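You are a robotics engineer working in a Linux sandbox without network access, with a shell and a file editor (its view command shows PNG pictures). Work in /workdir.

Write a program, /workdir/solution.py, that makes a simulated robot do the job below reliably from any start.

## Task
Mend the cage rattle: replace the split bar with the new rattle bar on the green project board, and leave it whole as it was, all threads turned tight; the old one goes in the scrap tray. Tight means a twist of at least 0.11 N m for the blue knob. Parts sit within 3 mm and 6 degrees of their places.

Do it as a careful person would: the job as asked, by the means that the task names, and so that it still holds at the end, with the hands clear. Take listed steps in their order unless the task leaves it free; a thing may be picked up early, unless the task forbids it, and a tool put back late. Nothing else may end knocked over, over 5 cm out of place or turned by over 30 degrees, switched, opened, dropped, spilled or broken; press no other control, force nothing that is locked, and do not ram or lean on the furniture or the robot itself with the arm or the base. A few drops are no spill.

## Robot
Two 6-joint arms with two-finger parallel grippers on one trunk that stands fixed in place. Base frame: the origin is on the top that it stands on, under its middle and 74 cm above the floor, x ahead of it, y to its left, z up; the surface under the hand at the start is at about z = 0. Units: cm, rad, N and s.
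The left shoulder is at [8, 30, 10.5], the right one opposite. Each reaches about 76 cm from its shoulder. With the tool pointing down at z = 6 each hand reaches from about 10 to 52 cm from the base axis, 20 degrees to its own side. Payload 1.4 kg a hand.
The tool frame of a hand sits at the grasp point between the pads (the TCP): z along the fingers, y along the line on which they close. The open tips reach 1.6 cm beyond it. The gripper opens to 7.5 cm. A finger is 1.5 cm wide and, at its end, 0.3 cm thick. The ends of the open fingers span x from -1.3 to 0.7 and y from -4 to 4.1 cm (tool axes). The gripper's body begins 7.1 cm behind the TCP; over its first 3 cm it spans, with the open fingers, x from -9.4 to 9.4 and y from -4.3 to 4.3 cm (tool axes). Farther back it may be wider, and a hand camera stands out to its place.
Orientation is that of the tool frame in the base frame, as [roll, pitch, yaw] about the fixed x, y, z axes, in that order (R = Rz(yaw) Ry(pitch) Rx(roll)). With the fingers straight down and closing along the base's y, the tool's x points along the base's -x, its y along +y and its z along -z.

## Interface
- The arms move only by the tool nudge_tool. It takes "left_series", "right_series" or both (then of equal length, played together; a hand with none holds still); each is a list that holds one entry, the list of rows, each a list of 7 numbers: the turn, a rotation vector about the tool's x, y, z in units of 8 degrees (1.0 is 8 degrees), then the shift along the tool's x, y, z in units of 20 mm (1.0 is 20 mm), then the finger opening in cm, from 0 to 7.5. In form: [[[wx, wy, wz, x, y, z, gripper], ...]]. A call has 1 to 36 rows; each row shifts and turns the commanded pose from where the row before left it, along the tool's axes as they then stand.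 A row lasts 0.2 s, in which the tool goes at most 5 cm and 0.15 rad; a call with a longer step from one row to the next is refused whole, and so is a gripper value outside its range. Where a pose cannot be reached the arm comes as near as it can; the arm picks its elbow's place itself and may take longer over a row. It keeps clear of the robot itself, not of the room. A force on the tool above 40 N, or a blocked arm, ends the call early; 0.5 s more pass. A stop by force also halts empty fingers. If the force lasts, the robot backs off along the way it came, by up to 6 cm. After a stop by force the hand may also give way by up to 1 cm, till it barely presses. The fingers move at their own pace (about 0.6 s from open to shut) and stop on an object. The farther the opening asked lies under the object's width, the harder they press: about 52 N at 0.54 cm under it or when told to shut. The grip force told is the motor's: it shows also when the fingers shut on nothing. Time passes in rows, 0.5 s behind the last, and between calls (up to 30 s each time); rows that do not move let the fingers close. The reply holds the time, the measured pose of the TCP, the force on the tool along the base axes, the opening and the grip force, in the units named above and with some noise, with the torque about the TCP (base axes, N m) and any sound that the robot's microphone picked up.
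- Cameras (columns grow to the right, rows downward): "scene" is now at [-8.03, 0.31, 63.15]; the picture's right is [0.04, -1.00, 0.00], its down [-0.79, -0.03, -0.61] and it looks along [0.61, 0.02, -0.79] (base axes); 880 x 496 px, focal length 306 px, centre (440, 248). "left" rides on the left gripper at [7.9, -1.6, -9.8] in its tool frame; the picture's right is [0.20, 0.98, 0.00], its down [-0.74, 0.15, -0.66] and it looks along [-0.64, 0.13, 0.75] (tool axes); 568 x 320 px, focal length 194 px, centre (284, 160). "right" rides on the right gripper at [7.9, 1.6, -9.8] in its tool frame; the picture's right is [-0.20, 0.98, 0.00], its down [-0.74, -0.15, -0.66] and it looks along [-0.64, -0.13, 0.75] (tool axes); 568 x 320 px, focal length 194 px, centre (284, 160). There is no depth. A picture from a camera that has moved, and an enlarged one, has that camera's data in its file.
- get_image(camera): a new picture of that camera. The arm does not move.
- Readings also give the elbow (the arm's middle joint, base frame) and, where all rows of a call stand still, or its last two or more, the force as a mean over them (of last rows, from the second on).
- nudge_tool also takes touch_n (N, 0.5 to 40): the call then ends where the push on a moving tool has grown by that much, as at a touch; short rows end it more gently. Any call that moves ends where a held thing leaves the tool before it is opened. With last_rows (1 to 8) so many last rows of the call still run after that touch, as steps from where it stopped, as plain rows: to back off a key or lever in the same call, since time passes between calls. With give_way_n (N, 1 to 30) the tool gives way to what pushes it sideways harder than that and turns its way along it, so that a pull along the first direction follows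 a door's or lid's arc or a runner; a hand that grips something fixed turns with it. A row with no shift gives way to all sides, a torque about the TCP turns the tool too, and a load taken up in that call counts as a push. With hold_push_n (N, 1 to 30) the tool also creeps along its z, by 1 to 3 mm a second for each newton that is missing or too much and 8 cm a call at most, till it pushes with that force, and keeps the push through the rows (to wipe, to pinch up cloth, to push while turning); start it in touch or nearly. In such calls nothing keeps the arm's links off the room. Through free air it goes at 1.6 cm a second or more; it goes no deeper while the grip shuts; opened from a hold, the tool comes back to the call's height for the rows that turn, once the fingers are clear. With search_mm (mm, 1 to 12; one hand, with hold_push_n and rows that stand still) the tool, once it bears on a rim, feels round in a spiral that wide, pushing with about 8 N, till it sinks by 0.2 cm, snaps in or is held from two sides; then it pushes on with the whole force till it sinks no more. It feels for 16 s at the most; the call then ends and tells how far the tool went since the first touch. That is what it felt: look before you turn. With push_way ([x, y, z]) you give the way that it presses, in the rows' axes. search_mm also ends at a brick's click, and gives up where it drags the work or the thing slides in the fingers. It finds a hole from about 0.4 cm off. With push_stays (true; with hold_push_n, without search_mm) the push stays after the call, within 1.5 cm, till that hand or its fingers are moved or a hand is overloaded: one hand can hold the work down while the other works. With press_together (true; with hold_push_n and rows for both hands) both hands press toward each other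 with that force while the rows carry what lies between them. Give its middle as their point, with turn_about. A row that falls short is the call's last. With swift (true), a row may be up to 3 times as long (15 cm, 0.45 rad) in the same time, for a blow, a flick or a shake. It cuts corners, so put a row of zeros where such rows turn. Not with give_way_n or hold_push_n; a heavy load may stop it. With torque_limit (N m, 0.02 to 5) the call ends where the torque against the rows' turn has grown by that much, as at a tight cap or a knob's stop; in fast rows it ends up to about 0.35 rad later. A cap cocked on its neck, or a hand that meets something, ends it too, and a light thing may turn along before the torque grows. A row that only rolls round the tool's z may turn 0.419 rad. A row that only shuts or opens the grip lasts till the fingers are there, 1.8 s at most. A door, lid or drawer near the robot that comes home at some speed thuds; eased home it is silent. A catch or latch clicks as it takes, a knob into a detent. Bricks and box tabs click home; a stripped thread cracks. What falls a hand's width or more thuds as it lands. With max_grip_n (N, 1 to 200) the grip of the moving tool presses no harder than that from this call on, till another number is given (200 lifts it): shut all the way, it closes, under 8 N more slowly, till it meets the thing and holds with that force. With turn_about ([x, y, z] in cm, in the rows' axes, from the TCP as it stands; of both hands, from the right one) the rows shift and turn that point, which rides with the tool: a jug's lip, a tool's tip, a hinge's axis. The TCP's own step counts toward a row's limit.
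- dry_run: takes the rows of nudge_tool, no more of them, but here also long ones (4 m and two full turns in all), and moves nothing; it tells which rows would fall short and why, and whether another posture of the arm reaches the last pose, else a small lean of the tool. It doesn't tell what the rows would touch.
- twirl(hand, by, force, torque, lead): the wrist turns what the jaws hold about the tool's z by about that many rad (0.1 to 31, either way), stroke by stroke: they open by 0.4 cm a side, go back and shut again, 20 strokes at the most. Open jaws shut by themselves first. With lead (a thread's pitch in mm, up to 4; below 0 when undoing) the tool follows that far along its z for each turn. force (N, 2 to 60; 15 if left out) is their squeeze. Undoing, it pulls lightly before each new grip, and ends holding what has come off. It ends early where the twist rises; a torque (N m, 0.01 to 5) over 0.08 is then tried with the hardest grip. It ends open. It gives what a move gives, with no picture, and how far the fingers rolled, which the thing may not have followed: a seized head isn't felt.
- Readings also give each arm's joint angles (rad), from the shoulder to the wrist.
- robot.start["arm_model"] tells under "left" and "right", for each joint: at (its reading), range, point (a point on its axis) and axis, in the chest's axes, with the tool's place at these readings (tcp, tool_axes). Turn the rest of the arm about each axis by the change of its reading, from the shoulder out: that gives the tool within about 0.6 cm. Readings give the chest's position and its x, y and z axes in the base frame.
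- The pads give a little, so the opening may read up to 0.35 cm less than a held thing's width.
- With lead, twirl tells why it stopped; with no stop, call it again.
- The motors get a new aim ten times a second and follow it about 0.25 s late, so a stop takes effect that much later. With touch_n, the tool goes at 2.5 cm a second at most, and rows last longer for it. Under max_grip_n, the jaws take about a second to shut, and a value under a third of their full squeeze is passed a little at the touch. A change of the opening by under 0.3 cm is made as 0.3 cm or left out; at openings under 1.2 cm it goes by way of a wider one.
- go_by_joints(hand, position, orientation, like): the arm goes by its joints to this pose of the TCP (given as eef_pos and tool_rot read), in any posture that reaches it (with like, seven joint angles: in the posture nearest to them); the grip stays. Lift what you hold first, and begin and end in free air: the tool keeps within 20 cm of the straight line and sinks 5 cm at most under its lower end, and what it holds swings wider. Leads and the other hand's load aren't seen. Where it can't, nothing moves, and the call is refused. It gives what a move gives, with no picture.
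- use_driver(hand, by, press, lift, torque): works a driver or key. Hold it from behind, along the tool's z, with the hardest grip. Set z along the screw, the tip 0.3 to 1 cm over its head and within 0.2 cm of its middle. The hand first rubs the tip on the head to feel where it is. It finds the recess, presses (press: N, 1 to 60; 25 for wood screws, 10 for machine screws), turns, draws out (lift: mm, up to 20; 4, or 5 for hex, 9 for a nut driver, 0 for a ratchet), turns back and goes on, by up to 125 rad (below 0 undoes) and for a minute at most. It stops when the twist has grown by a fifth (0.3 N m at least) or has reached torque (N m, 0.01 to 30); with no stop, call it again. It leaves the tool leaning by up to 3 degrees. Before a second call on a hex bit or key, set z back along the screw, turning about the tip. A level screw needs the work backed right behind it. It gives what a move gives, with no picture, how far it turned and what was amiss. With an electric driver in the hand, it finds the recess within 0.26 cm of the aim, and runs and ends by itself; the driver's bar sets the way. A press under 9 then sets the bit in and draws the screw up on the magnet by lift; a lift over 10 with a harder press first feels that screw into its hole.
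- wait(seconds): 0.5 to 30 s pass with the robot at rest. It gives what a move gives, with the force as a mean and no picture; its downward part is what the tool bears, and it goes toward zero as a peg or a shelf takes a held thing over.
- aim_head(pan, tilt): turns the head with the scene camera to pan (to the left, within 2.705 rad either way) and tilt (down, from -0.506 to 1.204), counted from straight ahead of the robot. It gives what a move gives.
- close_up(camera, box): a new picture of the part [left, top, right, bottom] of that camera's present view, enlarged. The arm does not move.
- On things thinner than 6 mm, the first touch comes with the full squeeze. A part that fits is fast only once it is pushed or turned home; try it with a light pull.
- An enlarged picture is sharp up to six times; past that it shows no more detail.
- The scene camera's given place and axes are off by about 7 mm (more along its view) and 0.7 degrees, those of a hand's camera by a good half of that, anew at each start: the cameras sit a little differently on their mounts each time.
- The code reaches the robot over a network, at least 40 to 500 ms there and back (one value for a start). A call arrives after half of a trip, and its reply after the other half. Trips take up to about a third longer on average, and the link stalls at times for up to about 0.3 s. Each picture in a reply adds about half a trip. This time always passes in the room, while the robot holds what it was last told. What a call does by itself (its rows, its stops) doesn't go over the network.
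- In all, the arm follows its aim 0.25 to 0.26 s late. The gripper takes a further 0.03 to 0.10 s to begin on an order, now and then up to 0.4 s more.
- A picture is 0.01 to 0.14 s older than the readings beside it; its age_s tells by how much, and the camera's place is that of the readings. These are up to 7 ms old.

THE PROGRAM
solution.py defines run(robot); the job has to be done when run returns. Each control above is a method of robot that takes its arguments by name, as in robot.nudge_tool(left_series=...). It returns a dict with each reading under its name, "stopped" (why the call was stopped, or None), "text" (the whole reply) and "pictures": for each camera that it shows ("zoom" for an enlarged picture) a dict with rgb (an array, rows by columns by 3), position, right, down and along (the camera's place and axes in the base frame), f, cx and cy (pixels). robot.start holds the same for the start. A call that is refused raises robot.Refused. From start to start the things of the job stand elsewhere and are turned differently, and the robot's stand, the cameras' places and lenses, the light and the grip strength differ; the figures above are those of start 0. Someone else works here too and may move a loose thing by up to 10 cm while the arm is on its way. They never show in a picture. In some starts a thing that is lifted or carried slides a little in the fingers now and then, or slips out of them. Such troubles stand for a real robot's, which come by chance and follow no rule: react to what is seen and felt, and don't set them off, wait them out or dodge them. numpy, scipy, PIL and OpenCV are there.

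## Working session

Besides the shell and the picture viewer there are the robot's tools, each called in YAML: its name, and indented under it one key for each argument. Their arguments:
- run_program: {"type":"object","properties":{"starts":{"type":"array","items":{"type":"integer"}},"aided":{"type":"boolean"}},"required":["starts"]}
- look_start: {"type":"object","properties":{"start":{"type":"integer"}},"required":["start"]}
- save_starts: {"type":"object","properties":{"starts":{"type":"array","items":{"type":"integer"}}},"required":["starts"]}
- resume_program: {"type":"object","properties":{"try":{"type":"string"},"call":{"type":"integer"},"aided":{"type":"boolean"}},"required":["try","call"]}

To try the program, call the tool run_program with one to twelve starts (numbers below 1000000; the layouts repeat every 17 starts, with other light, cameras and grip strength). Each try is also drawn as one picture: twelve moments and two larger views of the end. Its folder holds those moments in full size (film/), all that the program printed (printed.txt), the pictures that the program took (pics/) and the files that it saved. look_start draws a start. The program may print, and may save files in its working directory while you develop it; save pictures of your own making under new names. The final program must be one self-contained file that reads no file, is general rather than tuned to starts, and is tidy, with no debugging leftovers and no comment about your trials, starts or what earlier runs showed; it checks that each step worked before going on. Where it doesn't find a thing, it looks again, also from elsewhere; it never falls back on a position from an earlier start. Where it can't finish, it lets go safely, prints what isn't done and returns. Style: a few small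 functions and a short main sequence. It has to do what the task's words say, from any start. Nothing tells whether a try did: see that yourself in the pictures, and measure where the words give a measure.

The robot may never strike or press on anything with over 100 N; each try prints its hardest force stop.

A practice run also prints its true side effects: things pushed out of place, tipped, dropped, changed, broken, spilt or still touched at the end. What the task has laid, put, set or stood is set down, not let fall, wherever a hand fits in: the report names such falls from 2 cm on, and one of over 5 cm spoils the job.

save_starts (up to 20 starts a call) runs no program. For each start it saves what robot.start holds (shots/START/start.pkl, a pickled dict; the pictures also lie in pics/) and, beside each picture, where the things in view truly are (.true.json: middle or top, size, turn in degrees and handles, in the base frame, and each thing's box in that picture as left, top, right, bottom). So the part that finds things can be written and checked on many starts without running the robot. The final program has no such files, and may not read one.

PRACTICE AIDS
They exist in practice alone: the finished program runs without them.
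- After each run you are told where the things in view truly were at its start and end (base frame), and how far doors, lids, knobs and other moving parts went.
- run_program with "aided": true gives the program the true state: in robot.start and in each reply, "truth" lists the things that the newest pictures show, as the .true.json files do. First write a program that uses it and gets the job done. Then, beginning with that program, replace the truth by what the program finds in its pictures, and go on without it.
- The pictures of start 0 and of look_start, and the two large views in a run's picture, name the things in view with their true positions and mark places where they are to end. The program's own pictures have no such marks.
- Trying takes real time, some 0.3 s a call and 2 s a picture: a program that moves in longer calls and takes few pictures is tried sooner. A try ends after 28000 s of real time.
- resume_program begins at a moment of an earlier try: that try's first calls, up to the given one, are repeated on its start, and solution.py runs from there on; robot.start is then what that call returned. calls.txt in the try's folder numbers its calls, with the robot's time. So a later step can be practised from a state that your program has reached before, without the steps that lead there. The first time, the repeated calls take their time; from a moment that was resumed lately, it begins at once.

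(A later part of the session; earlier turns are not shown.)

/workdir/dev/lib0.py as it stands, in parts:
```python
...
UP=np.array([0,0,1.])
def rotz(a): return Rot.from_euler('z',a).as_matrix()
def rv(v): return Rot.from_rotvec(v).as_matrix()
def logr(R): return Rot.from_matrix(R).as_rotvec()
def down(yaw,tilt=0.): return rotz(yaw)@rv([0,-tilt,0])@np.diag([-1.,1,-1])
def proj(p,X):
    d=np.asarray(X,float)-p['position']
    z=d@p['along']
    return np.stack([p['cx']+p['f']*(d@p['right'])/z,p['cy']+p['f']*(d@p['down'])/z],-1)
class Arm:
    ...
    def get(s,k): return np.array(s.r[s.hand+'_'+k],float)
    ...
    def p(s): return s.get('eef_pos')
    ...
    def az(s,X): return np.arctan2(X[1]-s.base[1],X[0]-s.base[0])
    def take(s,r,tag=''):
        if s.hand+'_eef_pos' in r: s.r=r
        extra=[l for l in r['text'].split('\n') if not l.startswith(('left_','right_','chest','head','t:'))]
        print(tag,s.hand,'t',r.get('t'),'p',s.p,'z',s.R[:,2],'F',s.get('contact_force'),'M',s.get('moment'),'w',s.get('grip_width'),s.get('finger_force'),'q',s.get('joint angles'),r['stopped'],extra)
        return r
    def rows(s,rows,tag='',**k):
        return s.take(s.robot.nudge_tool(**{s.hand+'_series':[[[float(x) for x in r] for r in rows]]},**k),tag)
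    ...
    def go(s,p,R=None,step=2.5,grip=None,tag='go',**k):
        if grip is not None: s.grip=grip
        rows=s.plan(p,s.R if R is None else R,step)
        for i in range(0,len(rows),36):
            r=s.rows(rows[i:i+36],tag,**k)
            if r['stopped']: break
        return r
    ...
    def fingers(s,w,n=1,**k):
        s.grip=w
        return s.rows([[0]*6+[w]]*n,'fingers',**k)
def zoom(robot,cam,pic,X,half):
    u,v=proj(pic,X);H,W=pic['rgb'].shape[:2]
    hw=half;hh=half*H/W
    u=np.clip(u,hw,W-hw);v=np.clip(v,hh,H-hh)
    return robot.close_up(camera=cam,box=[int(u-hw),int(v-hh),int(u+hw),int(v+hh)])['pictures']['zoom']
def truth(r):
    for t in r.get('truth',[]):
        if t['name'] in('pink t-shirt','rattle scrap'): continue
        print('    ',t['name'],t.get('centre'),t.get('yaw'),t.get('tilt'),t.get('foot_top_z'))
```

View /tmp/m.png

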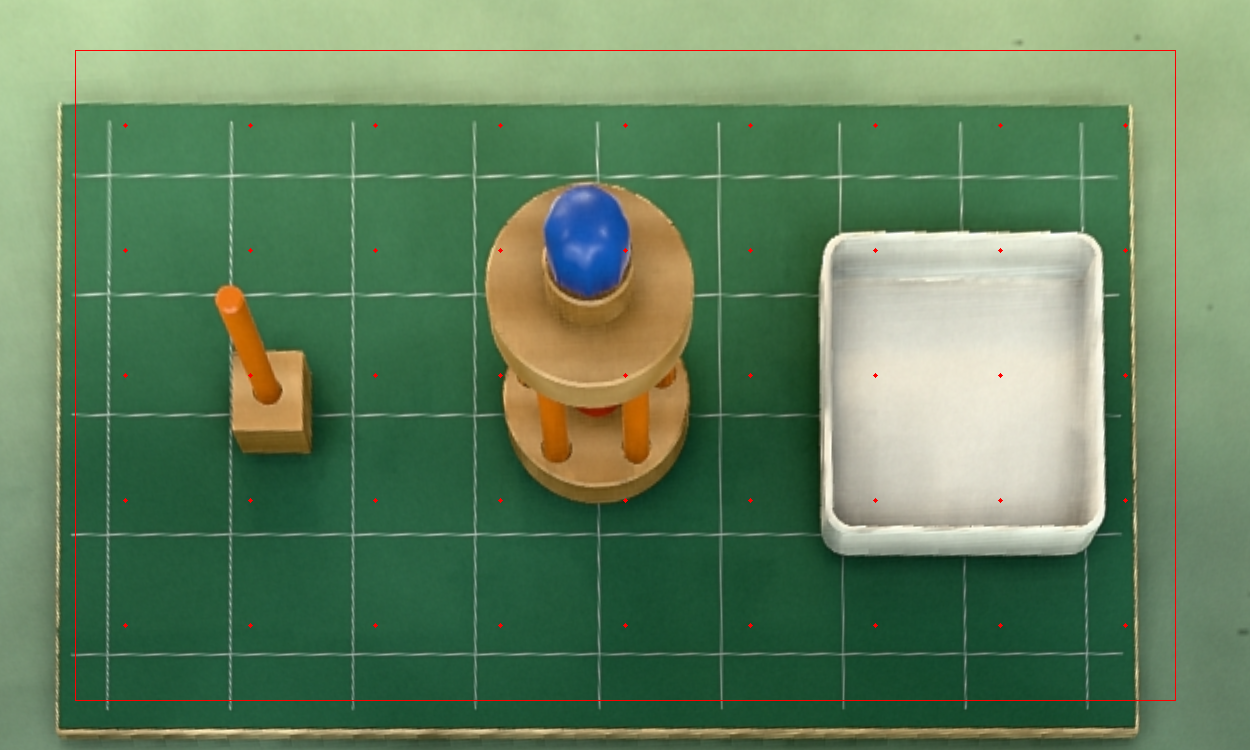

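```bash
cd /workdir/dev && cat > grid0.py <<'EOF'
from lib0 import *
ZB=0.8
def cam(p): return np.array(p['position'],float),ortho(np.array([p['right'],p['down'],p['along']]).T)
def ortho(M):
    u,_,v=np.linalg.svd(M);return u@v
def with_pose(p,t,R): return {**p,'position':t,'right':R[:,0],'down':R[:,1],'along':R[:,2]}
def rays(p,uv):
    uv=np.asarray(uv,float)
    return ((uv[...,:1]-p['cx'])*p['right']+(uv[...,1:]-p['cy'])*p['down'])/p['f']+p['along']
def onplane(p,uv,z):
    d=rays(p,uv)
    return p['position']+d*((z-p['position'][2])/d[...,2:])
def ridge(p):
    im=p['rgb'].astype(np.float32)
    bg=cv2.medianBlur(p['rgb'],9).astype(np.float32)
    green=(bg[...,1]>1.45*bg[...,0])&(bg[...,1]>1.1*bg[...,2])&(bg[...,1]>25)
    green=cv2.erode(green.astype(np.uint8),np.ones((7,7)))>0
    g=cv2.GaussianBlur(im.mean(2),(0,0),1.0)
    gx=cv2.Sobel(g,-1,1,0)/8;gy=cv2.Sobel(g,-1,0,1)/8
    a=cv2.Sobel(g,-1,2,0)/4;b=cv2.Sobel(g,-1,1,1)/4;c=cv2.Sobel(g,-1,0,2)/4
    lam=(a+c)/2-np.sqrt(((a-c)/2)**2+b*b)
    th=0.5*np.arctan2(2*b,a-c)+np.pi/2
    nx,ny=np.cos(th),np.sin(th)
    t=-(gx*nx+gy*ny)/np.minimum(lam,-1e-3)
    ok=green&(lam<-1.3)&(np.abs(t)<0.55)&(g>bg.mean(2)+3)
    v,u=np.nonzero(ok)
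    return np.c_[u+.5+(t*nx)[ok],v+.5+(t*ny)[ok]],np.c_[nx[ok],ny[ok]]
def gridres(p,uv,n,c):
    X=onplane(p,uv,ZB)[:,:2]-c[:2]
    T=onplane(p,uv+n[:,::-1]*[1,-1],ZB)[:,:2]-c[:2]-X
    ax=(np.abs(T[:,1])<np.abs(T[:,0])).astype(int)
    i=np.arange(len(X))
    N=onplane(p,uv+n,ZB)[:,:2]-c[:2]-X
    v=X[i,ax];k=np.clip(np.round(v/5),np.array([-2,-4])[ax],np.array([2,4])[ax])
    out=np.abs(X[i,1-ax])>np.array([21.6,12.5])[ax]
    return np.where(out,30,(v-5*k)/np.maximum(np.abs(N[i,ax]),1e-3))
def moved(p,x,piv):
    t,R=cam(p);E=rv(x[3:])
    return with_pose(p,piv+E@(t-piv)+x[:3],E@R)
def fit(p,c,piv,starts=((0,0),)):
    uv,n=ridge(p)
    ok=rays(p,uv)[:,2]<-0.2;uv,n=uv[ok],n[ok]
    best=None
    for s in starts:
        x=np.array([*s,0,0,0,0.]);x0=x.copy()
        sub=slice(None,None,max(1,len(uv)//400))
        for sc in (8,3,1):
            x=least_squares(lambda x:np.r_[gridres(moved(p,x,piv),uv[sub],n[sub],c),(x-x0)*[1,1,1,20,20,20]],x,loss='cauchy',f_scale=sc,x_scale=[1,1,1,.05,.05,.05],max_nfev=10).x
        sc=np.sum(np.abs(gridres(moved(p,x,piv),uv,n,c))<1)
        if best is None or sc>best[0]: best=sc,x
    x=least_squares(lambda x:gridres(moved(p,x,piv),uv,n,c),best[1],loss='cauchy',f_scale=.4,x_scale=[1,1,1,.05,.05,.05]).x
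    r=gridres(moved(p,x,piv),uv,n,c);inl=np.abs(r)<1
    return x,inl.sum(),len(uv),r[inl].std(),uv,inl
if __name__=='__main__':
  import pickle,sys
  for f in sys.argv[1:]:
    D=pickle.load(open(f,'rb'));c=D['c']
    st=[(a,b) for a in(-1.7,0,1.7) for b in (-1.7,0,1.7)]
    z=D['log'][0]['z'];x,ni,n,sd,_,_=fit(z,c,z['position'],st);print('scene',x[:3],np.degrees(x[3:]),ni,n,round(sd,2))
    for e in D['log'][1:]:
        x,ni,n,sd,uv,inl=fit(e['pic'],c,e['p'],st)
        a=np.arctan2(e['p'][1]-(30 if e['hand']=='left' else -30),e['p'][0]-6)
        print(e['hand'][0],e['p'],'dp',x[:3],'rot',np.degrees(x[3:]),'armfr',rotz(-a)@x[:3],rotz(-a)@np.degrees(x[3:]),'q6 %.1f'%e['q'][6],ni,n,round(sd,2))
EOF
python3 grid0.py ../runs/005_start0/cal.pkl ../runs/005_start1/cal.pkl
```

```text
scene [-1.44 -0.33  0.39] [-0.58 -1.88 -0.34] 3963 4373 0.32
l [26.7  14.78 14.82] dp [0.17 0.91 0.45] rot [ 3.05 -3.22 -3.5 ] armfr [-0.4   0.84  0.45] [ 4.36 -0.79 -3.5 ] q6 -0.0 1886 1943 0.25
l [26.45 15.09 15.13] dp [-0.53  0.76  0.26] rot [ 3.37 -3.13 -4.24] armfr [-0.88  0.3   0.26] [ 4.57 -0.54 -4.24] q6 0.5 1438 1542 0.25
l [26.31 15.04 15.02] dp [0.61 0.77 0.75] rot [ 3.26 -3.12 -2.44] armfr [0.03 0.99 0.75] [ 4.48 -0.58 -2.44] q6 -0.5 1585 1683 0.21
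l [26.28 15.25 15.1 ] dp [-0.1   1.12  0.33] rot [ 3.9  -3.12 -3.05] armfr [-0.74  0.84  0.33] [ 4.99 -0.22 -3.05] q6 -0.1 1662 1725 0.24
l [27.1  14.49 14.92] dp [0.18 0.72 0.45] rot [ 2.72 -3.82 -3.58] armfr [-0.28  0.69  0.45] [ 4.46 -1.47 -3.58] q6 0.0 1858 1917 0.26
l [24.16  8.38 15.81] dp [0.19 0.83 0.37] rot [ 2.65 -3.9  -3.19] armfr [-0.51  0.68  0.37] [ 4.69 -0.48 -3.19] q6 0.0 1601 1705 0.22
l [28.62  1.89 17.16] dp [0.18 0.75 0.36] rot [ 2.7  -4.   -2.61] armfr [-0.47  0.61  0.36] [ 4.81 -0.4  -2.61] q6 0.0 1038 1141 0.27
l [28.47  2.23 16.91] dp [-5.45  0.52 -0.02] rot [ 3.31 -4.   -3.15] armfr [-3.83 -3.91 -0.02] [ 5.19  0.06 -3.15] q6 0.7 1302 1355 0.3
l [28.29  1.86 16.94] dp [0.82 0.19 0.72] rot [ 3.3  -3.65 -1.94] armfr [0.36 0.76 0.72] [ 4.91  0.32 -1.94] q6 -0.7 952 1138 0.35
l [28.81  1.82 17.2 ] dp [0.05 0.6  0.38] rot [ 2.84 -4.07 -3.24] armfr [-0.43  0.42  0.38] [ 4.96 -0.35 -3.24] q6 -0.0 1023 1098 0.28
l [21.72  7.98 16.03] dp [0.5  0.76 0.33] rot [ 2.57 -4.21 -3.05] armfr [-0.32  0.85  0.33] [ 4.92 -0.36 -3.05] q6 0.0 1513 1609 0.22
l [21.02  8.37  8.25] dp [0.45 0.93 0.42] rot [ 2.65 -3.77 -3.55] armfr [-0.5   0.9   0.42] [ 4.61  0.03 -3.55] q6 0.0 1541 1647 0.24
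l [21.57  8.21  4.65] dp [0.44 0.86 0.76] rot [ 2.39 -3.94 -3.58] armfr [-0.44  0.86  0.76] [ 4.6  -0.35 -3.58] q6 0.0 1639 1741 0.25
l [21.72  7.38  6.84] dp [ 0.66 -4.42  0.14] rot [ 2.27 -4.44 -3.29] armfr [ 4.   -1.98  0.14] [ 4.94 -0.67 -3.29] q6 -0.0 1674 1769 0.26
l [21.65  7.7  16.04] dp [0.46 0.46 0.14] rot [ 2.14 -4.23 -3.2 ] armfr [-0.11  0.64  0.14] [ 4.69 -0.68 -3.2 ] q6 -0.0 1508 1605 0.22
r [ 26.5  -10.95  14.95] dp [-1.02 -0.24 -0.02] rot [ 0.59 -0.37 -0.42] armfr [-0.91  0.52 -0.02] [ 0.18 -0.68 -0.42] q6 -0.0 1339 1431 0.24
r [ 26.38 -10.88  14.88] dp [-0.81 -0.52 -0.03] rot [ 0.34 -0.16 -1.63] armfr [-0.95  0.17 -0.03] [ 0.14 -0.35 -1.63] q6 -0.5 888 964 0.2
r [ 26.55 -11.32  15.03] dp [-1.12  0.19 -0.01] rot [ 0.6  -0.2   0.79] armfr [-0.7   0.9  -0.01] [ 0.31 -0.55  0.79] q6 0.5 1821 1895 0.28
r [ 26.32 -11.17  14.97] dp [-1.19 -0.38 -0.13] rot [ 0.13  0.34 -1.03] armfr [-1.13  0.52 -0.13] [ 0.33  0.16 -1.03] q6 0.1 1280 1348 0.25
r [ 27.19 -10.45  14.98] dp [-0.72 -0.02 -0.05] rot [ 0.98 -1.07 -0.69] armfr [-0.54  0.48 -0.05] [-0.01 -1.46 -0.69] q6 -0.0 1325 1398 0.23
r [24.12 -4.31 16.02] dp [-1.04 -0.29 -0.22] rot [ 0.22 -0.28 -0.27] armfr [-0.83  0.68 -0.22] [-0.1  -0.34 -0.27] q6 -0.0 1200 1298 0.24
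r [28.52  2.16 17.19] dp [-0.94 -0.26 -0.29] rot [0.21 0.06 0.01] armfr [-0.75  0.62 -0.29] [ 0.17 -0.14  0.01] q6 -0.0 1316 1429 0.27
r [28.05  1.7  16.65] dp [-0.57 -0.45 -0.22] rot [-0.36  0.39 -1.44] armfr [-0.69  0.21 -0.22] [ 0.12  0.52 -1.44] q6 -0.7 1229 1395 0.26
r [28.76  1.79 17.01] dp [-1.14  0.16 -0.26] rot [ 0.1  -0.2   0.72] armfr [-0.53  1.02 -0.26] [-0.11 -0.19  0.72] q6 0.7 1305 1425 0.29
r [28.63  2.46 17.35] dp [-0.79 -0.25 -0.27] rot [ 0.33  0.23 -1.17] armfr [-0.66  0.5  -0.27] [ 0.38 -0.14 -1.17] q6 0.1 1305 1380 0.28
r [21.37 -4.47 15.94] dp [-1.01 -0.3  -0.21] rot [ 0.14 -0.09 -0.54] armfr [-0.78  0.71 -0.21] [-0.01 -0.17 -0.54] q6 -0.0 1094 1194 0.25
r [21.6  -4.09  8.09] dp [-1.09 -0.55 -0.18] rot [-0.11  0.15 -0.41] armfr [-1.03  0.65 -0.18] [ 0.07  0.17 -0.41] q6 -0.0 917 989 0.22
r [22.59 -3.96  4.65] dp [-0.88 -0.41  0.01] rot [ 0.22 -0.37 -0.33] armfr [-0.82  0.52  0.01] [-0.2  -0.38 -0.33] q6 -0.0 840 905 0.21
r [21.23 -3.57  6.89] dp [-0.74 -0.29 -0.39] rot [ 0.5  -0.58 -0.51] armfr [-0.62  0.5  -0.39] [-0.25 -0.72 -0.51] q6 -0.0 831 915 0.21
r [21.42 -3.63 16.16] dp [-0.94 -0.06 -0.3 ] rot [ 0.68 -0.21 -0.35] armfr [-0.53  0.78 -0.3 ] [ 0.16 -0.69 -0.35] q6 -0.0 1116 1210 0.24
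scene [-0.93  0.2   0.39] [-0.08 -0.29  0.46] 4032 4460 0.32
l [31.5   9.71 15.04] dp [ 1.47  0.37 -0.42] rot [ 2.47 -0.69 -3.37] armfr [ 0.92  1.21 -0.42] [ 2.36  0.99 -3.37] q6 0.0 1941 1999 0.27
l [31.42 10.25 14.86] dp [ 1.13  1.05 -0.52] rot [ 2.9 -0.1 -3.5] armfr [ 0.24  1.52 -0.52] [ 2.35  1.7  -3.5 ] q6 0.5 1472 1549 0.25
l [31.37 10.03 14.89] dp [ 1.39 -0.25 -0.43] rot [ 2.43 -0.41 -3.16] armfr [ 1.25  0.66 -0.43] [ 2.16  1.18 -3.16] q6 -0.5 1631 1799 0.23
l [31.36 10.31 15.05] dp [ 1.48  0.29 -0.33] rot [ 3.28 -0.92 -3.03] armfr [ 0.99  1.14 -0.33] [ 3.16  1.28 -3.03] q6 -0.0 1719 1786 0.26
l [32.35  9.31 15.06] dp [ 1.39  0.31 -0.4 ] rot [ 2.61 -0.68 -3.55] armfr [ 0.91  1.1  -0.4 ] [ 2.47  1.07 -3.55] q6 0.0 1976 2032 0.27
l [29.19  3.18 15.97] dp [ 1.45  0.14 -0.5 ] rot [ 2.77 -1.35 -3.36] armfr [ 0.84  1.19 -0.5 ] [ 2.83  1.21 -3.36] q6 0.0 1634 1768 0.25
l [31.75 -0.73 16.54] dp [ 1.53  0.18 -0.46] rot [ 2.88 -1.44 -3.1 ] armfr [ 0.84  1.29 -0.46] [ 2.95  1.28 -3.1 ] q6 0.0 1498 1621 0.25
l [33.76 -3.03 16.97] dp [-3.57  0.98 -0.8 ] rot [ 3.68 -0.65 -3.06] armfr [-3.04 -2.1  -0.8 ] [ 2.87  2.4  -3.06] q6 0.7 1258 1440 0.25
l [33.38 -2.84 16.79] dp [-3.33  0.88 -0.71] rot [ 3.56 -1.04 -2.67] armfr [-2.81 -1.99 -0.71] [ 3.08  2.07 -2.67] q6 0.5 1164 1346 0.24
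l [33.58 -3.15 16.71] dp [ 1.67  0.68 -0.6 ] rot [ 3.26 -1.33 -2.78] armfr [ 0.55  1.72 -0.6 ] [ 3.11  1.65 -2.78] q6 0.4 1178 1580 0.25
l [26.09  3.66 16.03] dp [ 1.52  0.14 -0.59] rot [ 2.9  -1.25 -3.13] armfr [ 0.81  1.29 -0.59] [ 2.76  1.55 -3.13] q6 0.0 1484 1614 0.24
l [26.5   3.17  8.19] dp [ 1.65  0.21 -0.6 ] rot [ 2.65 -1.11 -3.21] armfr [ 0.84  1.44 -0.6 ] [ 2.49  1.43 -3.21] q6 -0.0 1605 1695 0.28
l [26.65  3.22  5.02] dp [ 1.71  0.2  -0.26] rot [ 2.53 -1.56 -3.48] armfr [ 0.89  1.48 -0.26] [ 2.78  1.05 -3.48] q6 -0.0 1588 1658 0.31
l [26.96  2.36  6.65] dp [ 1.63  0.12 -0.67] rot [ 2.68 -1.36 -3.6 ] armfr [ 0.89  1.37 -0.67] [ 2.71  1.31 -3.6 ] q6 -0.0 1614 1695 0.3
l [26.94  2.81 15.85] dp [ 1.46  0.07 -0.63] rot [ 3.   -1.47 -3.43] armfr [ 0.84  1.2  -0.63] [ 3.    1.48 -3.43] q6 -0.0 1510 1642 0.25
r [ 31.65 -15.91  14.95] dp [ 0.03 -0.54  0.27] rot [-1.3   1.59  4.87] armfr [-0.23 -0.48  0.27] [-0.37  2.02  4.87] q6 0.0 1581 1665 0.25
r [ 31.41 -15.88  15.03] dp [ 0.44 -0.52  0.29] rot [-1.48  1.42  4.67] armfr [ 0.14 -0.67  0.29] [-0.6   1.96  4.67] q6 -0.5 986 1035 0.22
r [ 31.31 -16.26  15.01] dp [-0.42 -0.42  0.3 ] rot [-1.18  2.06  4.93] armfr [-0.57 -0.17  0.3 ] [-0.05  2.37  4.93] q6 0.5 1482 1711 0.27
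r [ 31.24 -16.1   14.97] dp [-0.07 -0.77 -0.05] rot [-2.82  1.28  4.63] armfr [-0.43 -0.64 -0.05] [-1.85  2.48  4.63] q6 0.1 1443 1570 0.28
r [ 32.36 -15.67  15.02] dp [ 0.01 -0.6   0.33] rot [-1.64  1.48  4.8 ] armfr [-0.28 -0.53  0.33] [-0.73  2.09  4.8 ] q6 -0.0 1556 1618 0.26
r [28.96 -9.29 16.14] dp [ 0.23 -0.69  0.14] rot [-2.31  0.97  4.91] armfr [-0.29 -0.67  0.14] [-1.07  2.27  4.91] q6 -0.0 1256 1326 0.26
r [33.6  -2.97 16.98] dp [ 0.42 -0.84 -0.06] rot [-2.76  0.73  4.92] armfr [-0.29 -0.89 -0.06] [-1.46  2.46  4.92] q6 -0.0 1464 1546 0.29
r [33.04 -2.99 16.87] dp [ 0.8  -0.39  0.03] rot [-3.21  0.63  4.65] armfr [ 0.29 -0.84  0.03] [-1.82  2.71  4.65] q6 -0.7 1311 1505 0.27
r [33.75 -3.38 16.94] dp [-0.15 -0.65 -0.2 ] rot [-2.9   1.38  4.97] armfr [-0.56 -0.36 -0.2 ] [-1.14  3.    4.97] q6 0.7 1302 1579 0.3
r [33.74 -2.57 17.38] dp [ 0.43 -0.88 -0.09] rot [-2.88  0.62  4.76] armfr [-0.31 -0.93 -0.09] [-1.61  2.47  4.76] q6 0.1 1472 1531 0.29
r [26.44 -9.27 16.08] dp [ 0.29 -0.75  0.07] rot [-2.53  1.11  4.69] armfr [-0.33 -0.74  0.07] [-0.99  2.58  4.69] q6 -0.0 1134 1196 0.25
r [26.34 -9.22  8.21] dp [ 0.37 -0.82  0.13] rot [-1.99  1.37  4.8 ] armfr [-0.32 -0.84  0.13] [-0.41  2.38  4.8 ] q6 -0.0 1131 1195 0.24
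r [26.16 -9.21  4.95] dp [ 0.38 -0.73  0.65] rot [-1.36  0.75  5.01] armfr [-0.26 -0.78  0.65] [-0.41  1.5   5.01] q6 -0.0 1025 1084 0.26
r [27.27 -8.39  6.53] dp [ 0.32 -0.71  0.04] rot [-2.03  1.18  5.08] armfr [-0.28 -0.73  0.04] [-0.58  2.28  5.08] q6 0.0 1177 1241 0.25
r [26.77 -8.88 15.93] dp [ 0.22 -0.7   0.03] rot [-2.5   1.05  4.87] armfr [-0.34 -0.65  0.03] [-1.    2.52  4.87] q6 0.0 1173 1251 0.24
```

```bash
cd /workdir && sed -n 6,10p runs/005_start1/printed.txt | cut -c1-420; cat > dev/e3.py <<'EOF'
import pickle
def run(robot):
    log=[]
    for hand in ('left','right'):
        A=Arm(robot,hand)
        A.go(A.p+[-8,0,0])
        for w in (7.5,3.5,0.):
            A.fingers(w)
            pic=robot.get_image(camera=hand)['pictures'][hand]
            e=dict(hand=hand,p=A.p,R=A.R,w=A.get('grip_width'),pic=pic)
            e['z']=zoom(robot,hand,pic,A.p+A.R[:,2]*0.5,90 if w else 48)
            log.append(e)
    pickle.dump(dict(log=log),open('fing.pkl','wb'))
EOF
cat dev/lib0.py dev/e3.py | sed "s/^        print(tag,/        if 0: print(tag,/" > solution.py
```

```text
go left t 18.5 p [29.19  3.18 15.97] z [ 0.04 -0.06 -1.  ] F [-3.   2.  -1.8] M [ 0.01 -0.03 -0.04] w 7.49 0.0 q [0.85 0.45 0.   1.12 1.49 1.56 0.01] None ["left joints allow a turn about the tool's z of: [2.094, -2.094]"]
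go left t 20.7 p [31.75 -0.73 16.54] z [ 0.1  -0.13 -0.99] F [-2.5  4.7 -3.1] M [-0.05 -0.04  0.  ] w 7.49 0.1 q [0.87 0.6  0.   0.86 1.52 1.56 0.01] None ['left hand out of reach, approached as far as the arm can: row 3 (row 3: joint 4 at its end (1 is at the shoulder); short by 1.0 cm and 0.017 rad)', "left joints allow a turn about the tool's z of: [2.094, -2.094]"]
go left t 23.8 p [33.76 -3.03 16.97] z [ 0.14 -0.15 -0.98] F [-0.7  0.3  0.4] M [-0.04 -0.1   0.01] w 7.49 0.0 q [0.8  0.66 0.   0.76 1.52 1.56 0.71] None ["left joints allow a turn about the tool's z of: [0.0, -1.222]"]
go left t 26.0 p [33.38 -2.84 16.79] z [ 0.14 -0.16 -0.98] F [ 0.5 -0.1  0.9] M [-0.03 -0.03 -0.01] w 7.49 0.0 q [0.82 0.66 0.   0.75 1.52 1.56 0.53] None ['left hand out of reach, approached as far as the arm can: row 3 (row 3: joint 4 at its end (1 is at the shoulder); short by 0.3 cm and 0.105 rad)', "left joints allow a turn about the tool's z of: [0.175, -1.571]"]
go left t 27.9 p [33.58 -3.15 16.71] z [ 0.14 -0.17 -0.98] F [-4.1  3.7 -4.1] M [-0.09 -0.05  0.04] w 7.49 0.0 q [0.84 0.68 0.   0.72 1.52 1.56 0.38] None ['left hand out of reach, approached as far as the arm can: row 2 (row 2: joint 4 at its end (1 is at the shoulder); short by 0.2 cm and 0.052 rad)', "left joints allow a turn about the tool's z of: [2.443, -1.745]"]
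```

run_program:
  starts: [0,1]

```text
start 0: the program ran to its end; ended at 10 s after 20 calls; force stops 0; side effects: none; picture: runs/006_start0/film.png
truly, at the start (base frame, cm): rattle bar middle [26.3, 3.6, 4.8], turned 90.0 degrees; rattle bar middle [26.3, 0.4, 4.8], turned 90.0 degrees; rattle bar middle [28.5, 15.0, 4.4], turned 90.0 degrees; rattle top middle [28.5, 2.0, 8.7], turned 90.0 degrees; blue knob middle [28.5, 2.0, 11.1], turned 90.0 degrees; rattle scrap top [28.5, -12.5, 1.2], turned 90.0 degrees; scrap tray middle [28.5, -12.5, 1.9], turned 90.0 degrees; rattle foot middle [28.5, 2.0, 5.7], turned 90.0 degrees; green project board middle [28.5, 2.0, 1.2], turned 90.0 degrees; pink t-shirt middle [13.9, 50.7, 3.2], its own corners (two of the hem, then the upper outer ends) [[24.1, 53.4, 0.2], [15.2, 54.9, 0.1], [6.6, 57.9, 0.3], [17.7, 41.4, 0.1]], the middle of its top edge [4.3, 47.3, 0.9], 23% lying open
truly, at the end (base frame, cm): rattle bar middle [26.3, 3.6, 4.8], turned 90.0 degrees; rattle bar middle [26.3, 0.4, 4.8], turned 90.0 degrees; rattle bar middle [28.5, 15.0, 4.4], turned 90.0 degrees; rattle top middle [28.5, 2.0, 8.7], turned 90.0 degrees; blue knob middle [28.5, 2.0, 11.1], turned 90.0 degrees; rattle scrap top [28.5, -12.5, 1.2], turned 90.0 degrees; scrap tray middle [28.5, -12.5, 1.9], turned 90.0 degrees; pink t-shirt middle [13.9, 50.7, 3.2], its own corners (two of the hem, then the upper outer ends) [[24.1, 53.4, 0.2], [15.2, 54.9, 0.1], [6.6, 57.9, 0.3], [17.7, 41.4, 0.1]], the middle of its top edge [4.3, 47.3, 0.9], 23% lying open; rattle foot middle [28.5, 2.0, 5.7], turned 90.0 degrees; green project board middle [28.5, 2.0, 1.2], turned 90.0 degrees

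start 1: the program ran to its end; ended at 19 s after 20 calls; force stops 0; side effects: none; picture: runs/006_start1/film.png
truly, at the start (base frame, cm): rattle bar middle [31.3, -1.4, 4.8], turned 90.0 degrees; rattle bar middle [31.3, -4.6, 4.8], turned 90.0 degrees; rattle bar middle [33.5, 10.0, 4.4], turned 90.0 degrees; rattle top middle [33.5, -3.0, 8.7], turned 90.0 degrees; blue knob middle [33.5, -3.0, 11.1], turned 90.0 degrees; rattle scrap top [33.5, -17.5, 1.2], turned 90.0 degrees; scrap tray middle [33.5, -17.5, 1.9], turned 90.0 degrees; pink t-shirt middle [18.9, 45.7, 3.2], its own corners (two of the hem, then the upper outer ends) [[29.1, 48.4, 0.2], [20.2, 49.9, 0.1], [11.6, 52.9, 0.3], [22.7, 36.4, 0.1]], the middle of its top edge [9.3, 42.3, 0.9], 23% lying open; rattle foot middle [33.5, -3.0, 5.7], turned 90.0 degrees; green project board middle [33.5, -3.0, 1.2], turned 90.0 degrees
truly, at the end (base frame, cm): red rattle ring middle [33.5, -3.0, 3.0], turned 90.0 degrees; yellow rattle ring middle [33.5, -3.0, 4.5], turned 90.0 degrees; rattle bar middle [31.3, -1.4, 4.8], turned 90.0 degrees; rattle bar middle [31.3, -4.6, 4.8], turned 90.0 degrees; rattle bar middle [34.3, -5.6, 4.8], turned 90.0 degrees; rattle bar middle [33.5, 10.0, 4.4], turned 90.0 degrees; rattle top middle [33.5, -3.0, 8.7], turned 90.0 degrees; blue knob middle [33.5, -3.0, 11.1], turned 90.0 degrees; split bar middle [36.2, -3.0, 4.8], turned 90.0 degrees; rattle scrap top [33.5, -17.5, 1.2], turned 90.0 degrees; scrap tray middle [33.5, -17.5, 1.9], turned 90.0 degrees; pink t-shirt middle [18.9, 45.7, 3.2], its own corners (two of the hem, then the upper outer ends) [[29.1, 48.4, 0.2], [20.2, 49.9, 0.1], [11.6, 52.9, 0.3], [22.7, 36.4,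 0.1]], the middle of its top edge [9.3, 42.3, 0.9], 23% lying open; rattle foot middle [33.5, -3.0, 5.7], turned 90.0 degrees; green project board middle [33.5, -3.0, 1.2], turned 90.0 degrees
```

```bash
cd /workdir && python3 - <<'EOF'
import sys;sys.path.insert(0,'dev')
from lib0 import *
import pickle
ims=[]
for s in (0,1):
    D=pickle.load(open(f'runs/006_start{s}/fing.pkl','rb'))
    for e in D['log']:
        im=e['z']['rgb'].copy()
        for sg in (1,-1):
          for zz,col in ((1.6,(255,0,0)),(0,(0,0,255))):
            u=proj(e['z'],e['p']+e['R']@[0,sg*e['w']/2,zz]);cv2.circle(im,(int(u[0]),int(u[1])),3,col,-1)
        cv2.putText(im,f"{s} {e['hand']} {e['w']}",(3,14),0,0.5,(255,255,0),1)
        ims.append(im)
cv2.imwrite('/tmp/m.png',np.vstack([np.hstack(ims[i:i+3]) for i in range(0,12,3)])[...,::-1])
EOF
```

```text
(no output)
```

View /tmp/m.png

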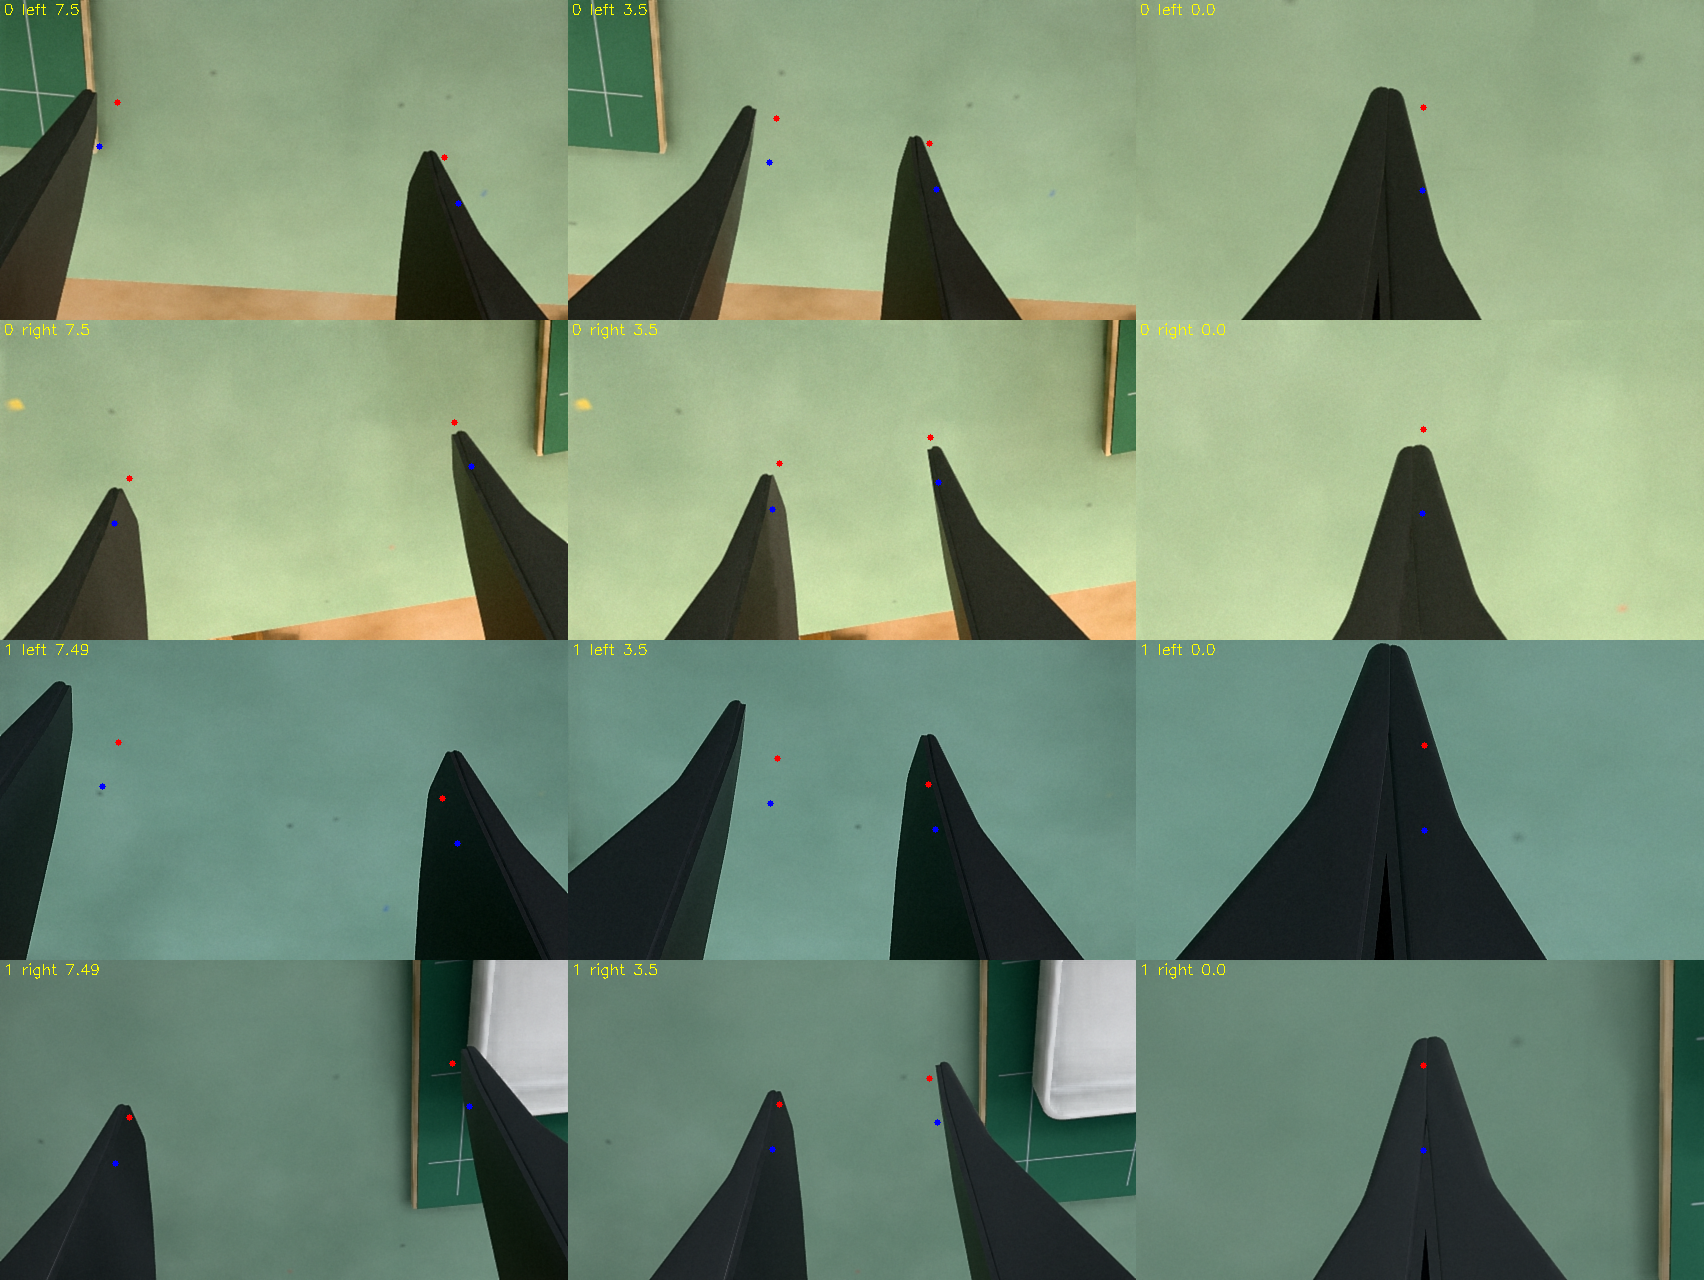

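```bash
cd /workdir && sed -i "s/^        print(tag,s.hand/        LOG(tag,s.hand/; s/^        print('    ',t\['name'\]/        LOG('    ',t['name']/" dev/lib0.py && cat >> dev/lib0.py <<'EOF'
def LOG(*a):
    with open('log.txt','a') as f: print(*a,file=f)
EOF
cat > dev/e4.py <<'EOF'
import pickle
def run(robot):
    log=[];spin=[];shape=[]
    c=np.array([t for t in robot.start['truth'] if t['name']=='blue knob'][0]['centre'])
    for hand,sg in (('left',1),('right',-1)):
        A=Arm(robot,hand)
        A.go(A.p+[-8,0,0]);home=A.p,A.R
        for w in (0,3.5,7.5):
            A.fingers(w)
            pic=robot.get_image(camera=hand)['pictures'][hand]
            e=dict(hand=hand,p=A.p,R=A.R,w=A.get('grip_width'),pic=pic)
            e['z']=zoom(robot,hand,pic,A.p+A.R[:,2]*1.2,100)
            log.append(e)
        p=np.array([c[0]-8,c[1]+sg*9,13]);a=A.az(p)
        A.go(p+[0,0,2],down(a,0.05));A.go(p,down(a))
        A.rows([[0,0,2.5*sg,0,0,0,7.5]]*3)
        for i in range(5):
            A.rows([[0,0,-1.4*sg,0,0,0,7.5]]*2)
            pic=robot.get_image(camera=hand)['pictures'][hand]
            spin.append(dict(hand=hand,p=A.p,R=A.R,q=A.get('joint angles'),pic=pic))
        A.go(p+[0,0,2],down(a,0.05))
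        if hand=='left' and c[0]<30:
            P=np.array([24,12,24.]);sp=robot.get_image(camera='scene')['pictures']['scene']
            los=P-sp['position'];los/=np.linalg.norm(los)
            z=np.cross(los,UP);z/=np.linalg.norm(z)
            A.fingers(2)
            for R in (np.c_[-los,np.cross(z,-los),z],np.c_[np.cross(los,z),los,z],np.c_[np.cross(-los,z),-los,z]):
                if R[2,0]<0: continue
                A.go(P,R)
                shape.append(dict(p=A.p,R=A.R,z=zoom(robot,'scene',sp,A.p-A.R[:,2]*5,80)))
            A.fingers(7.5)
        A.go(home[0],home[1])
    pickle.dump(dict(log=log,spin=spin,c=c,shape=shape),open('fing.pkl','wb'))
EOF
cat dev/lib0.py dev/e4.py > solution.py
```

```text
(no output)
```

run_program:
  starts: [0,1]
  aided: true

```text
start 0: the program ran to its end; ended at 50 s after 57 calls; force stops 0; side effects: none; picture: runs/007_start0/film.png
truly, at the start (base frame, cm): rattle bar middle [26.3, 3.6, 4.8], turned 90.0 degrees; rattle bar middle [26.3, 0.4, 4.8], turned 90.0 degrees; rattle bar middle [28.5, 15.0, 4.4], turned 90.0 degrees; rattle top middle [28.5, 2.0, 8.7], turned 90.0 degrees; blue knob middle [28.5, 2.0, 11.1], turned 90.0 degrees; rattle scrap top [28.5, -12.5, 1.2], turned 90.0 degrees; scrap tray middle [28.5, -12.5, 1.9], turned 90.0 degrees; rattle foot middle [28.5, 2.0, 5.7], turned 90.0 degrees; green project board middle [28.5, 2.0, 1.2], turned 90.0 degrees; pink t-shirt middle [13.9, 50.7, 3.2], its own corners (two of the hem, then the upper outer ends) [[24.1, 53.4, 0.2], [15.2, 54.9, 0.1], [6.6, 57.9, 0.3], [17.7, 41.4, 0.1]], the middle of its top edge [4.3, 47.3, 0.9], 23% lying open
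truly, at the end (base frame, cm): red rattle ring middle [28.5, 2.0, 3.0], turned 90.0 degrees; yellow rattle ring middle [28.5, 2.0, 4.5], turned 90.0 degrees; rattle bar middle [26.3, 3.6, 4.8], turned 90.0 degrees; rattle bar middle [26.3, 0.4, 4.8], turned 90.0 degrees; rattle bar middle [29.3, -0.6, 4.8], turned 90.0 degrees; rattle bar middle [28.5, 15.0, 4.4], turned 90.0 degrees; rattle top middle [28.5, 2.0, 8.7], turned 90.0 degrees; blue knob middle [28.5, 2.0, 11.1], turned 90.0 degrees; rattle scrap top [28.5, -12.5, 1.2], turned 90.0 degrees; scrap tray middle [28.5, -12.5, 1.9], turned 90.0 degrees; pink t-shirt middle [13.9, 50.7, 3.2], its own corners (two of the hem, then the upper outer ends) [[24.1, 53.4, 0.2], [15.2, 54.9, 0.1], [6.6, 57.9, 0.3], [17.7, 41.4, 0.1]], the middle of its top edge [4.3, 47.3, 0.9], 23% lying open; rattle foot middle [28.5, 2.0, 5.7], turned 90.0 degrees; green project board middle [28.5, 2.0, 1.2], turned 90.0 degrees

start 1: the program ran to its end; ended at 61 s after 50 calls; force stops 0; side effects: none; picture: runs/007_start1/film.png
truly, at the start (base frame, cm): rattle bar middle [31.3, -1.4, 4.8], turned 90.0 degrees; rattle bar middle [31.3, -4.6, 4.8], turned 90.0 degrees; rattle bar middle [33.5, 10.0, 4.4], turned 90.0 degrees; rattle top middle [33.5, -3.0, 8.7], turned 90.0 degrees; blue knob middle [33.5, -3.0, 11.1], turned 90.0 degrees; rattle scrap top [33.5, -17.5, 1.2], turned 90.0 degrees; scrap tray middle [33.5, -17.5, 1.9], turned 90.0 degrees; pink t-shirt middle [18.9, 45.7, 3.2], its own corners (two of the hem, then the upper outer ends) [[29.1, 48.4, 0.2], [20.2, 49.9, 0.1], [11.6, 52.9, 0.3], [22.7, 36.4, 0.1]], the middle of its top edge [9.3, 42.3, 0.9], 23% lying open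; rattle foot middle [33.5, -3.0, 5.7], turned 90.0 degrees; green project board middle [33.5, -3.0, 1.2], turned 90.0 degrees
truly, at the end (base frame, cm): red rattle ring middle [33.5, -3.0, 3.0], turned 90.0 degrees; yellow rattle ring middle [33.5, -3.0, 4.5], turned 90.0 degrees; rattle bar middle [31.3, -1.4, 4.8], turned 90.0 degrees; rattle bar middle [31.3, -4.6, 4.8], turned 90.0 degrees; rattle bar middle [34.3, -5.6, 4.8], turned 90.0 degrees; rattle bar middle [33.5, 10.0, 4.4], turned 90.0 degrees; rattle top middle [33.5, -3.0, 8.7], turned 90.0 degrees; blue knob middle [33.5, -3.0, 11.1], turned 90.0 degrees; split bar middle [36.2, -3.0, 4.8], turned 90.0 degrees; rattle scrap top [33.5, -17.5, 1.2], turned 90.0 degrees; scrap tray middle [33.5, -17.5, 1.9], turned 90.0 degrees; pink t-shirt middle [18.9, 45.7, 3.2], its own corners (two of the hem, then the upper outer ends) [[29.1, 48.4, 0.2], [20.2, 49.9, 0.1], [11.6, 52.9, 0.3], [22.7, 36.4, 0.1]], the middle of its top edge [9.3, 42.3, 0.9], 23% lying open; rattle foot middle [33.5, -3.0, 5.7], turned 90.0 degrees; green project board middle [33.5, -3.0, 1.2], turned 90.0 degrees
```

```bash
cd /workdir/dev && cat > t2.py <<'EOF'
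from grid0 import *
import pickle
D=pickle.load(open('../runs/007_start0/fing.pkl','rb'))
ims=[]
for e,(ia,) in zip(D['shape'],((1,),(0,),(0,))):
    z=e['z'];s=40
    a=np.arange(-8*s,8*s)/s;b=np.arange(-16*s,4*s)/s
    A,B=np.meshgrid(a,b,indexing='ij')
    X=e['p']+A[...,None]*e['R'][:,ia]+B[...,None]*e['R'][:,2]
    uv=proj(z,X).astype(np.float32)
    im=cv2.remap(z['rgb'],uv[...,0]-.5,uv[...,1]-.5,cv2.INTER_LINEAR)
    im=(255*(im/255.)**0.6).astype(np.uint8)
    for i in range(0,16*s,s):
        for j in range(0,20*s,s): cv2.circle(im,(j,i),1,(255,0,0),-1)
    ims.append(im)
cv2.imwrite('/tmp/m.png',np.hstack(ims)[...,::-1])
def apexes(z):
    g=cv2.GaussianBlur(z['rgb'].max(2).astype(np.float32),(0,0),0.7)
    m=(g<65).astype(np.uint8)
    n,lab,st,_=cv2.connectedComponentsWithStats(m)
    out=[]
    for i in range(1,n):
        if st[i,4]<1500 or st[i,1]+st[i,3]<m.shape[0]: continue
        v,u=np.nonzero(lab==i);top=v<v.min()+4
        u0=int(round(u[top].mean()));col=g[v.min()-4:v.min()+6,u0-1:u0+2].mean(1)
        fr=(col-col[-1])/(col[0]-col[-1])
        out.append([u[top].mean()+.5,v.min()-4+fr.sum()])
    return np.array(sorted(out))
for s in (0,1):
    D=pickle.load(open(f'../runs/007_start{s}/fing.pkl','rb'));c=D['c']
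    for hand in('left','right'):
        E=[e for e in D['log'] if e['hand']==hand and e['w']>1]
        uv=[apexes(e['z']) for e in E]
        def res(x):
            return np.concatenate([(proj(e['z'],[e['p']+e['R']@(x[:3]+rv([x[4],0,x[5]])@[0,sg*(e['w']/2+x[3]),0]) for sg in(-1,1)])-u).ravel() for e,u in zip(E,uv)])
        r=least_squares(res,[0,0,1.6,.1,0,0]);print(s,hand,'apex',r.x[:4],np.degrees(r.x[4:]),r.fun)
        poses=[]
        for e in D['spin']:
            if e['hand']!=hand: continue
            x0={(0,'left'):(.3,.8),(0,'right'):(-1,-.3),(1,'left'):(1.5,.3),(1,'right'):(.3,-.7)}[s,hand]
            x,ni,n,sd,_,_=fit(e['pic'],c,e['p'],[x0])
            poses.append((e['p']+x[:3],rv(x[3:])@e['R']));print('   ',x[:3],np.degrees(x[3:]),e['q'],ni,n)
        ax=logr(poses[0][1].T@poses[-1][1]);ax/=np.linalg.norm(ax)*np.sign(ax[2])
        def res2(x):
            P=np.array([p+R@[x[0],x[1],r.x[2]] for p,R in poses]);return (P-P.mean(0)).ravel()
        r2=least_squares(res2,[0,0]);print('   axis',np.degrees(ax[:2]),r2.x,'apex-axis',r.x[:2]-r2.x,np.abs(r2.fun).max())
EOF
python3 t2.py
```

```text
0 left apex [ 0.06 -0.5   1.75  0.16] [-0.12  0.59] [ 0.01 -0.03  0.05 -0.27 -0.02  0.09 -0.04  0.21]
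    [1.   0.29 0.67] [ 2.44 -3.76 -4.83] [ 1.02  0.01  0.    1.8   1.35  1.58 -0.6 ] 1687 1806
    [0.78 0.59 0.53] [ 2.35 -3.77 -5.08] [ 0.96  0.04  0.    1.77  1.35  1.58 -0.27] 1461 1546
    [0.35 0.89 0.38] [ 2.49 -3.75 -5.35] [0.9  0.04 0.   1.76 1.35 1.58 0.07] 1528 1640
    [-0.11  0.93  0.2 ] [ 2.62 -3.81 -5.12] [0.84 0.03 0.   1.77 1.35 1.58 0.4 ] 1838 1999
    [-0.49  0.81  0.09] [ 2.77 -3.75 -4.96] [ 0.79 -0.01  0.    1.81  1.35  1.58  0.74] 1763 1836
   axis [ 0.09 -0.09] [-0.68 -0.99] apex-axis [0.74 0.5 ] 0.22994510758489817
0 right apex [-0.01 -0.12  1.33  0.17] [0.27 0.51] [-0.03 -0.18  0.03  0.2   0.01  0.09 -0.02 -0.1 ]
    [-0.68 -0.55 -0.17] [ 0.13 -0.22  1.19] [ 1.1   0.13  0.    1.66  1.36  1.57 -0.62] 1254 1382
    [-0.89 -0.5  -0.16] [ 0.21 -0.08  1.16] [ 1.05  0.16  0.    1.63  1.36  1.57 -0.28] 1113 1175
    [-1.06 -0.29 -0.15] [0.45 0.01 1.35] [1.   0.17 0.   1.62 1.36 1.58 0.06] 1013 1098
    [-1.19 -0.1  -0.15] [ 0.39 -0.03  0.99] [0.94 0.15 0.   1.64 1.36 1.58 0.4 ] 1384 1557
    [-1.23  0.14 -0.13] [ 0.5  -0.01  1.32] [0.9  0.11 0.   1.68 1.36 1.58 0.74] 1828 1935
   axis [-0.24 -0.01] [-0.59 -0.04] apex-axis [ 0.59 -0.08] 0.13297347935427162
1 left apex [ 1.8  -0.77  0.67  0.15] [0.77 0.18] [ 0.02 -0.13  0.1  -0.58 -0.04  0.23 -0.08  0.48]
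    [ 1.02 -0.69 -0.52] [ 2.17 -1.25 -3.52] [ 0.97  0.28  0.    1.48  1.38  1.57 -0.63] 1816 2037
    [ 1.4  -0.27 -0.54] [ 2.38 -1.28 -3.57] [ 0.92  0.31  0.    1.45  1.39  1.57 -0.28] 1512 1578
    [ 1.49  0.26 -0.54] [ 2.58 -1.21 -3.59] [0.87 0.32 0.   1.44 1.39 1.57 0.06] 1548 1631
    [ 1.4   0.81 -0.62] [ 2.85 -1.02 -3.49] [0.83 0.31 0.   1.45 1.39 1.57 0.41] 1961 2589
    [ 1.12  1.33 -0.63] [ 3.12 -0.63 -3.54] [0.78 0.27 0.   1.5  1.39 1.57 0.75] 1941 2182
   axis [ 0.12 -1.35] [ 1.05 -1.25] apex-axis [0.75 0.48] 0.1736365831281219Traceback (most recent call last):
  File "/workdir/dev/t2.py", line 33, in <module>
    uv=[apexes(e['z']) for e in E]
        ~~~~~~^^^^^^^^
  File "/workdir/dev/t2.py", line 26, in apexes
    fr=(col-col[-1])/(col[0]-col[-1])
            ~~~^^^^
IndexError: index -1 is out of bounds for axis 0 with size 0
```

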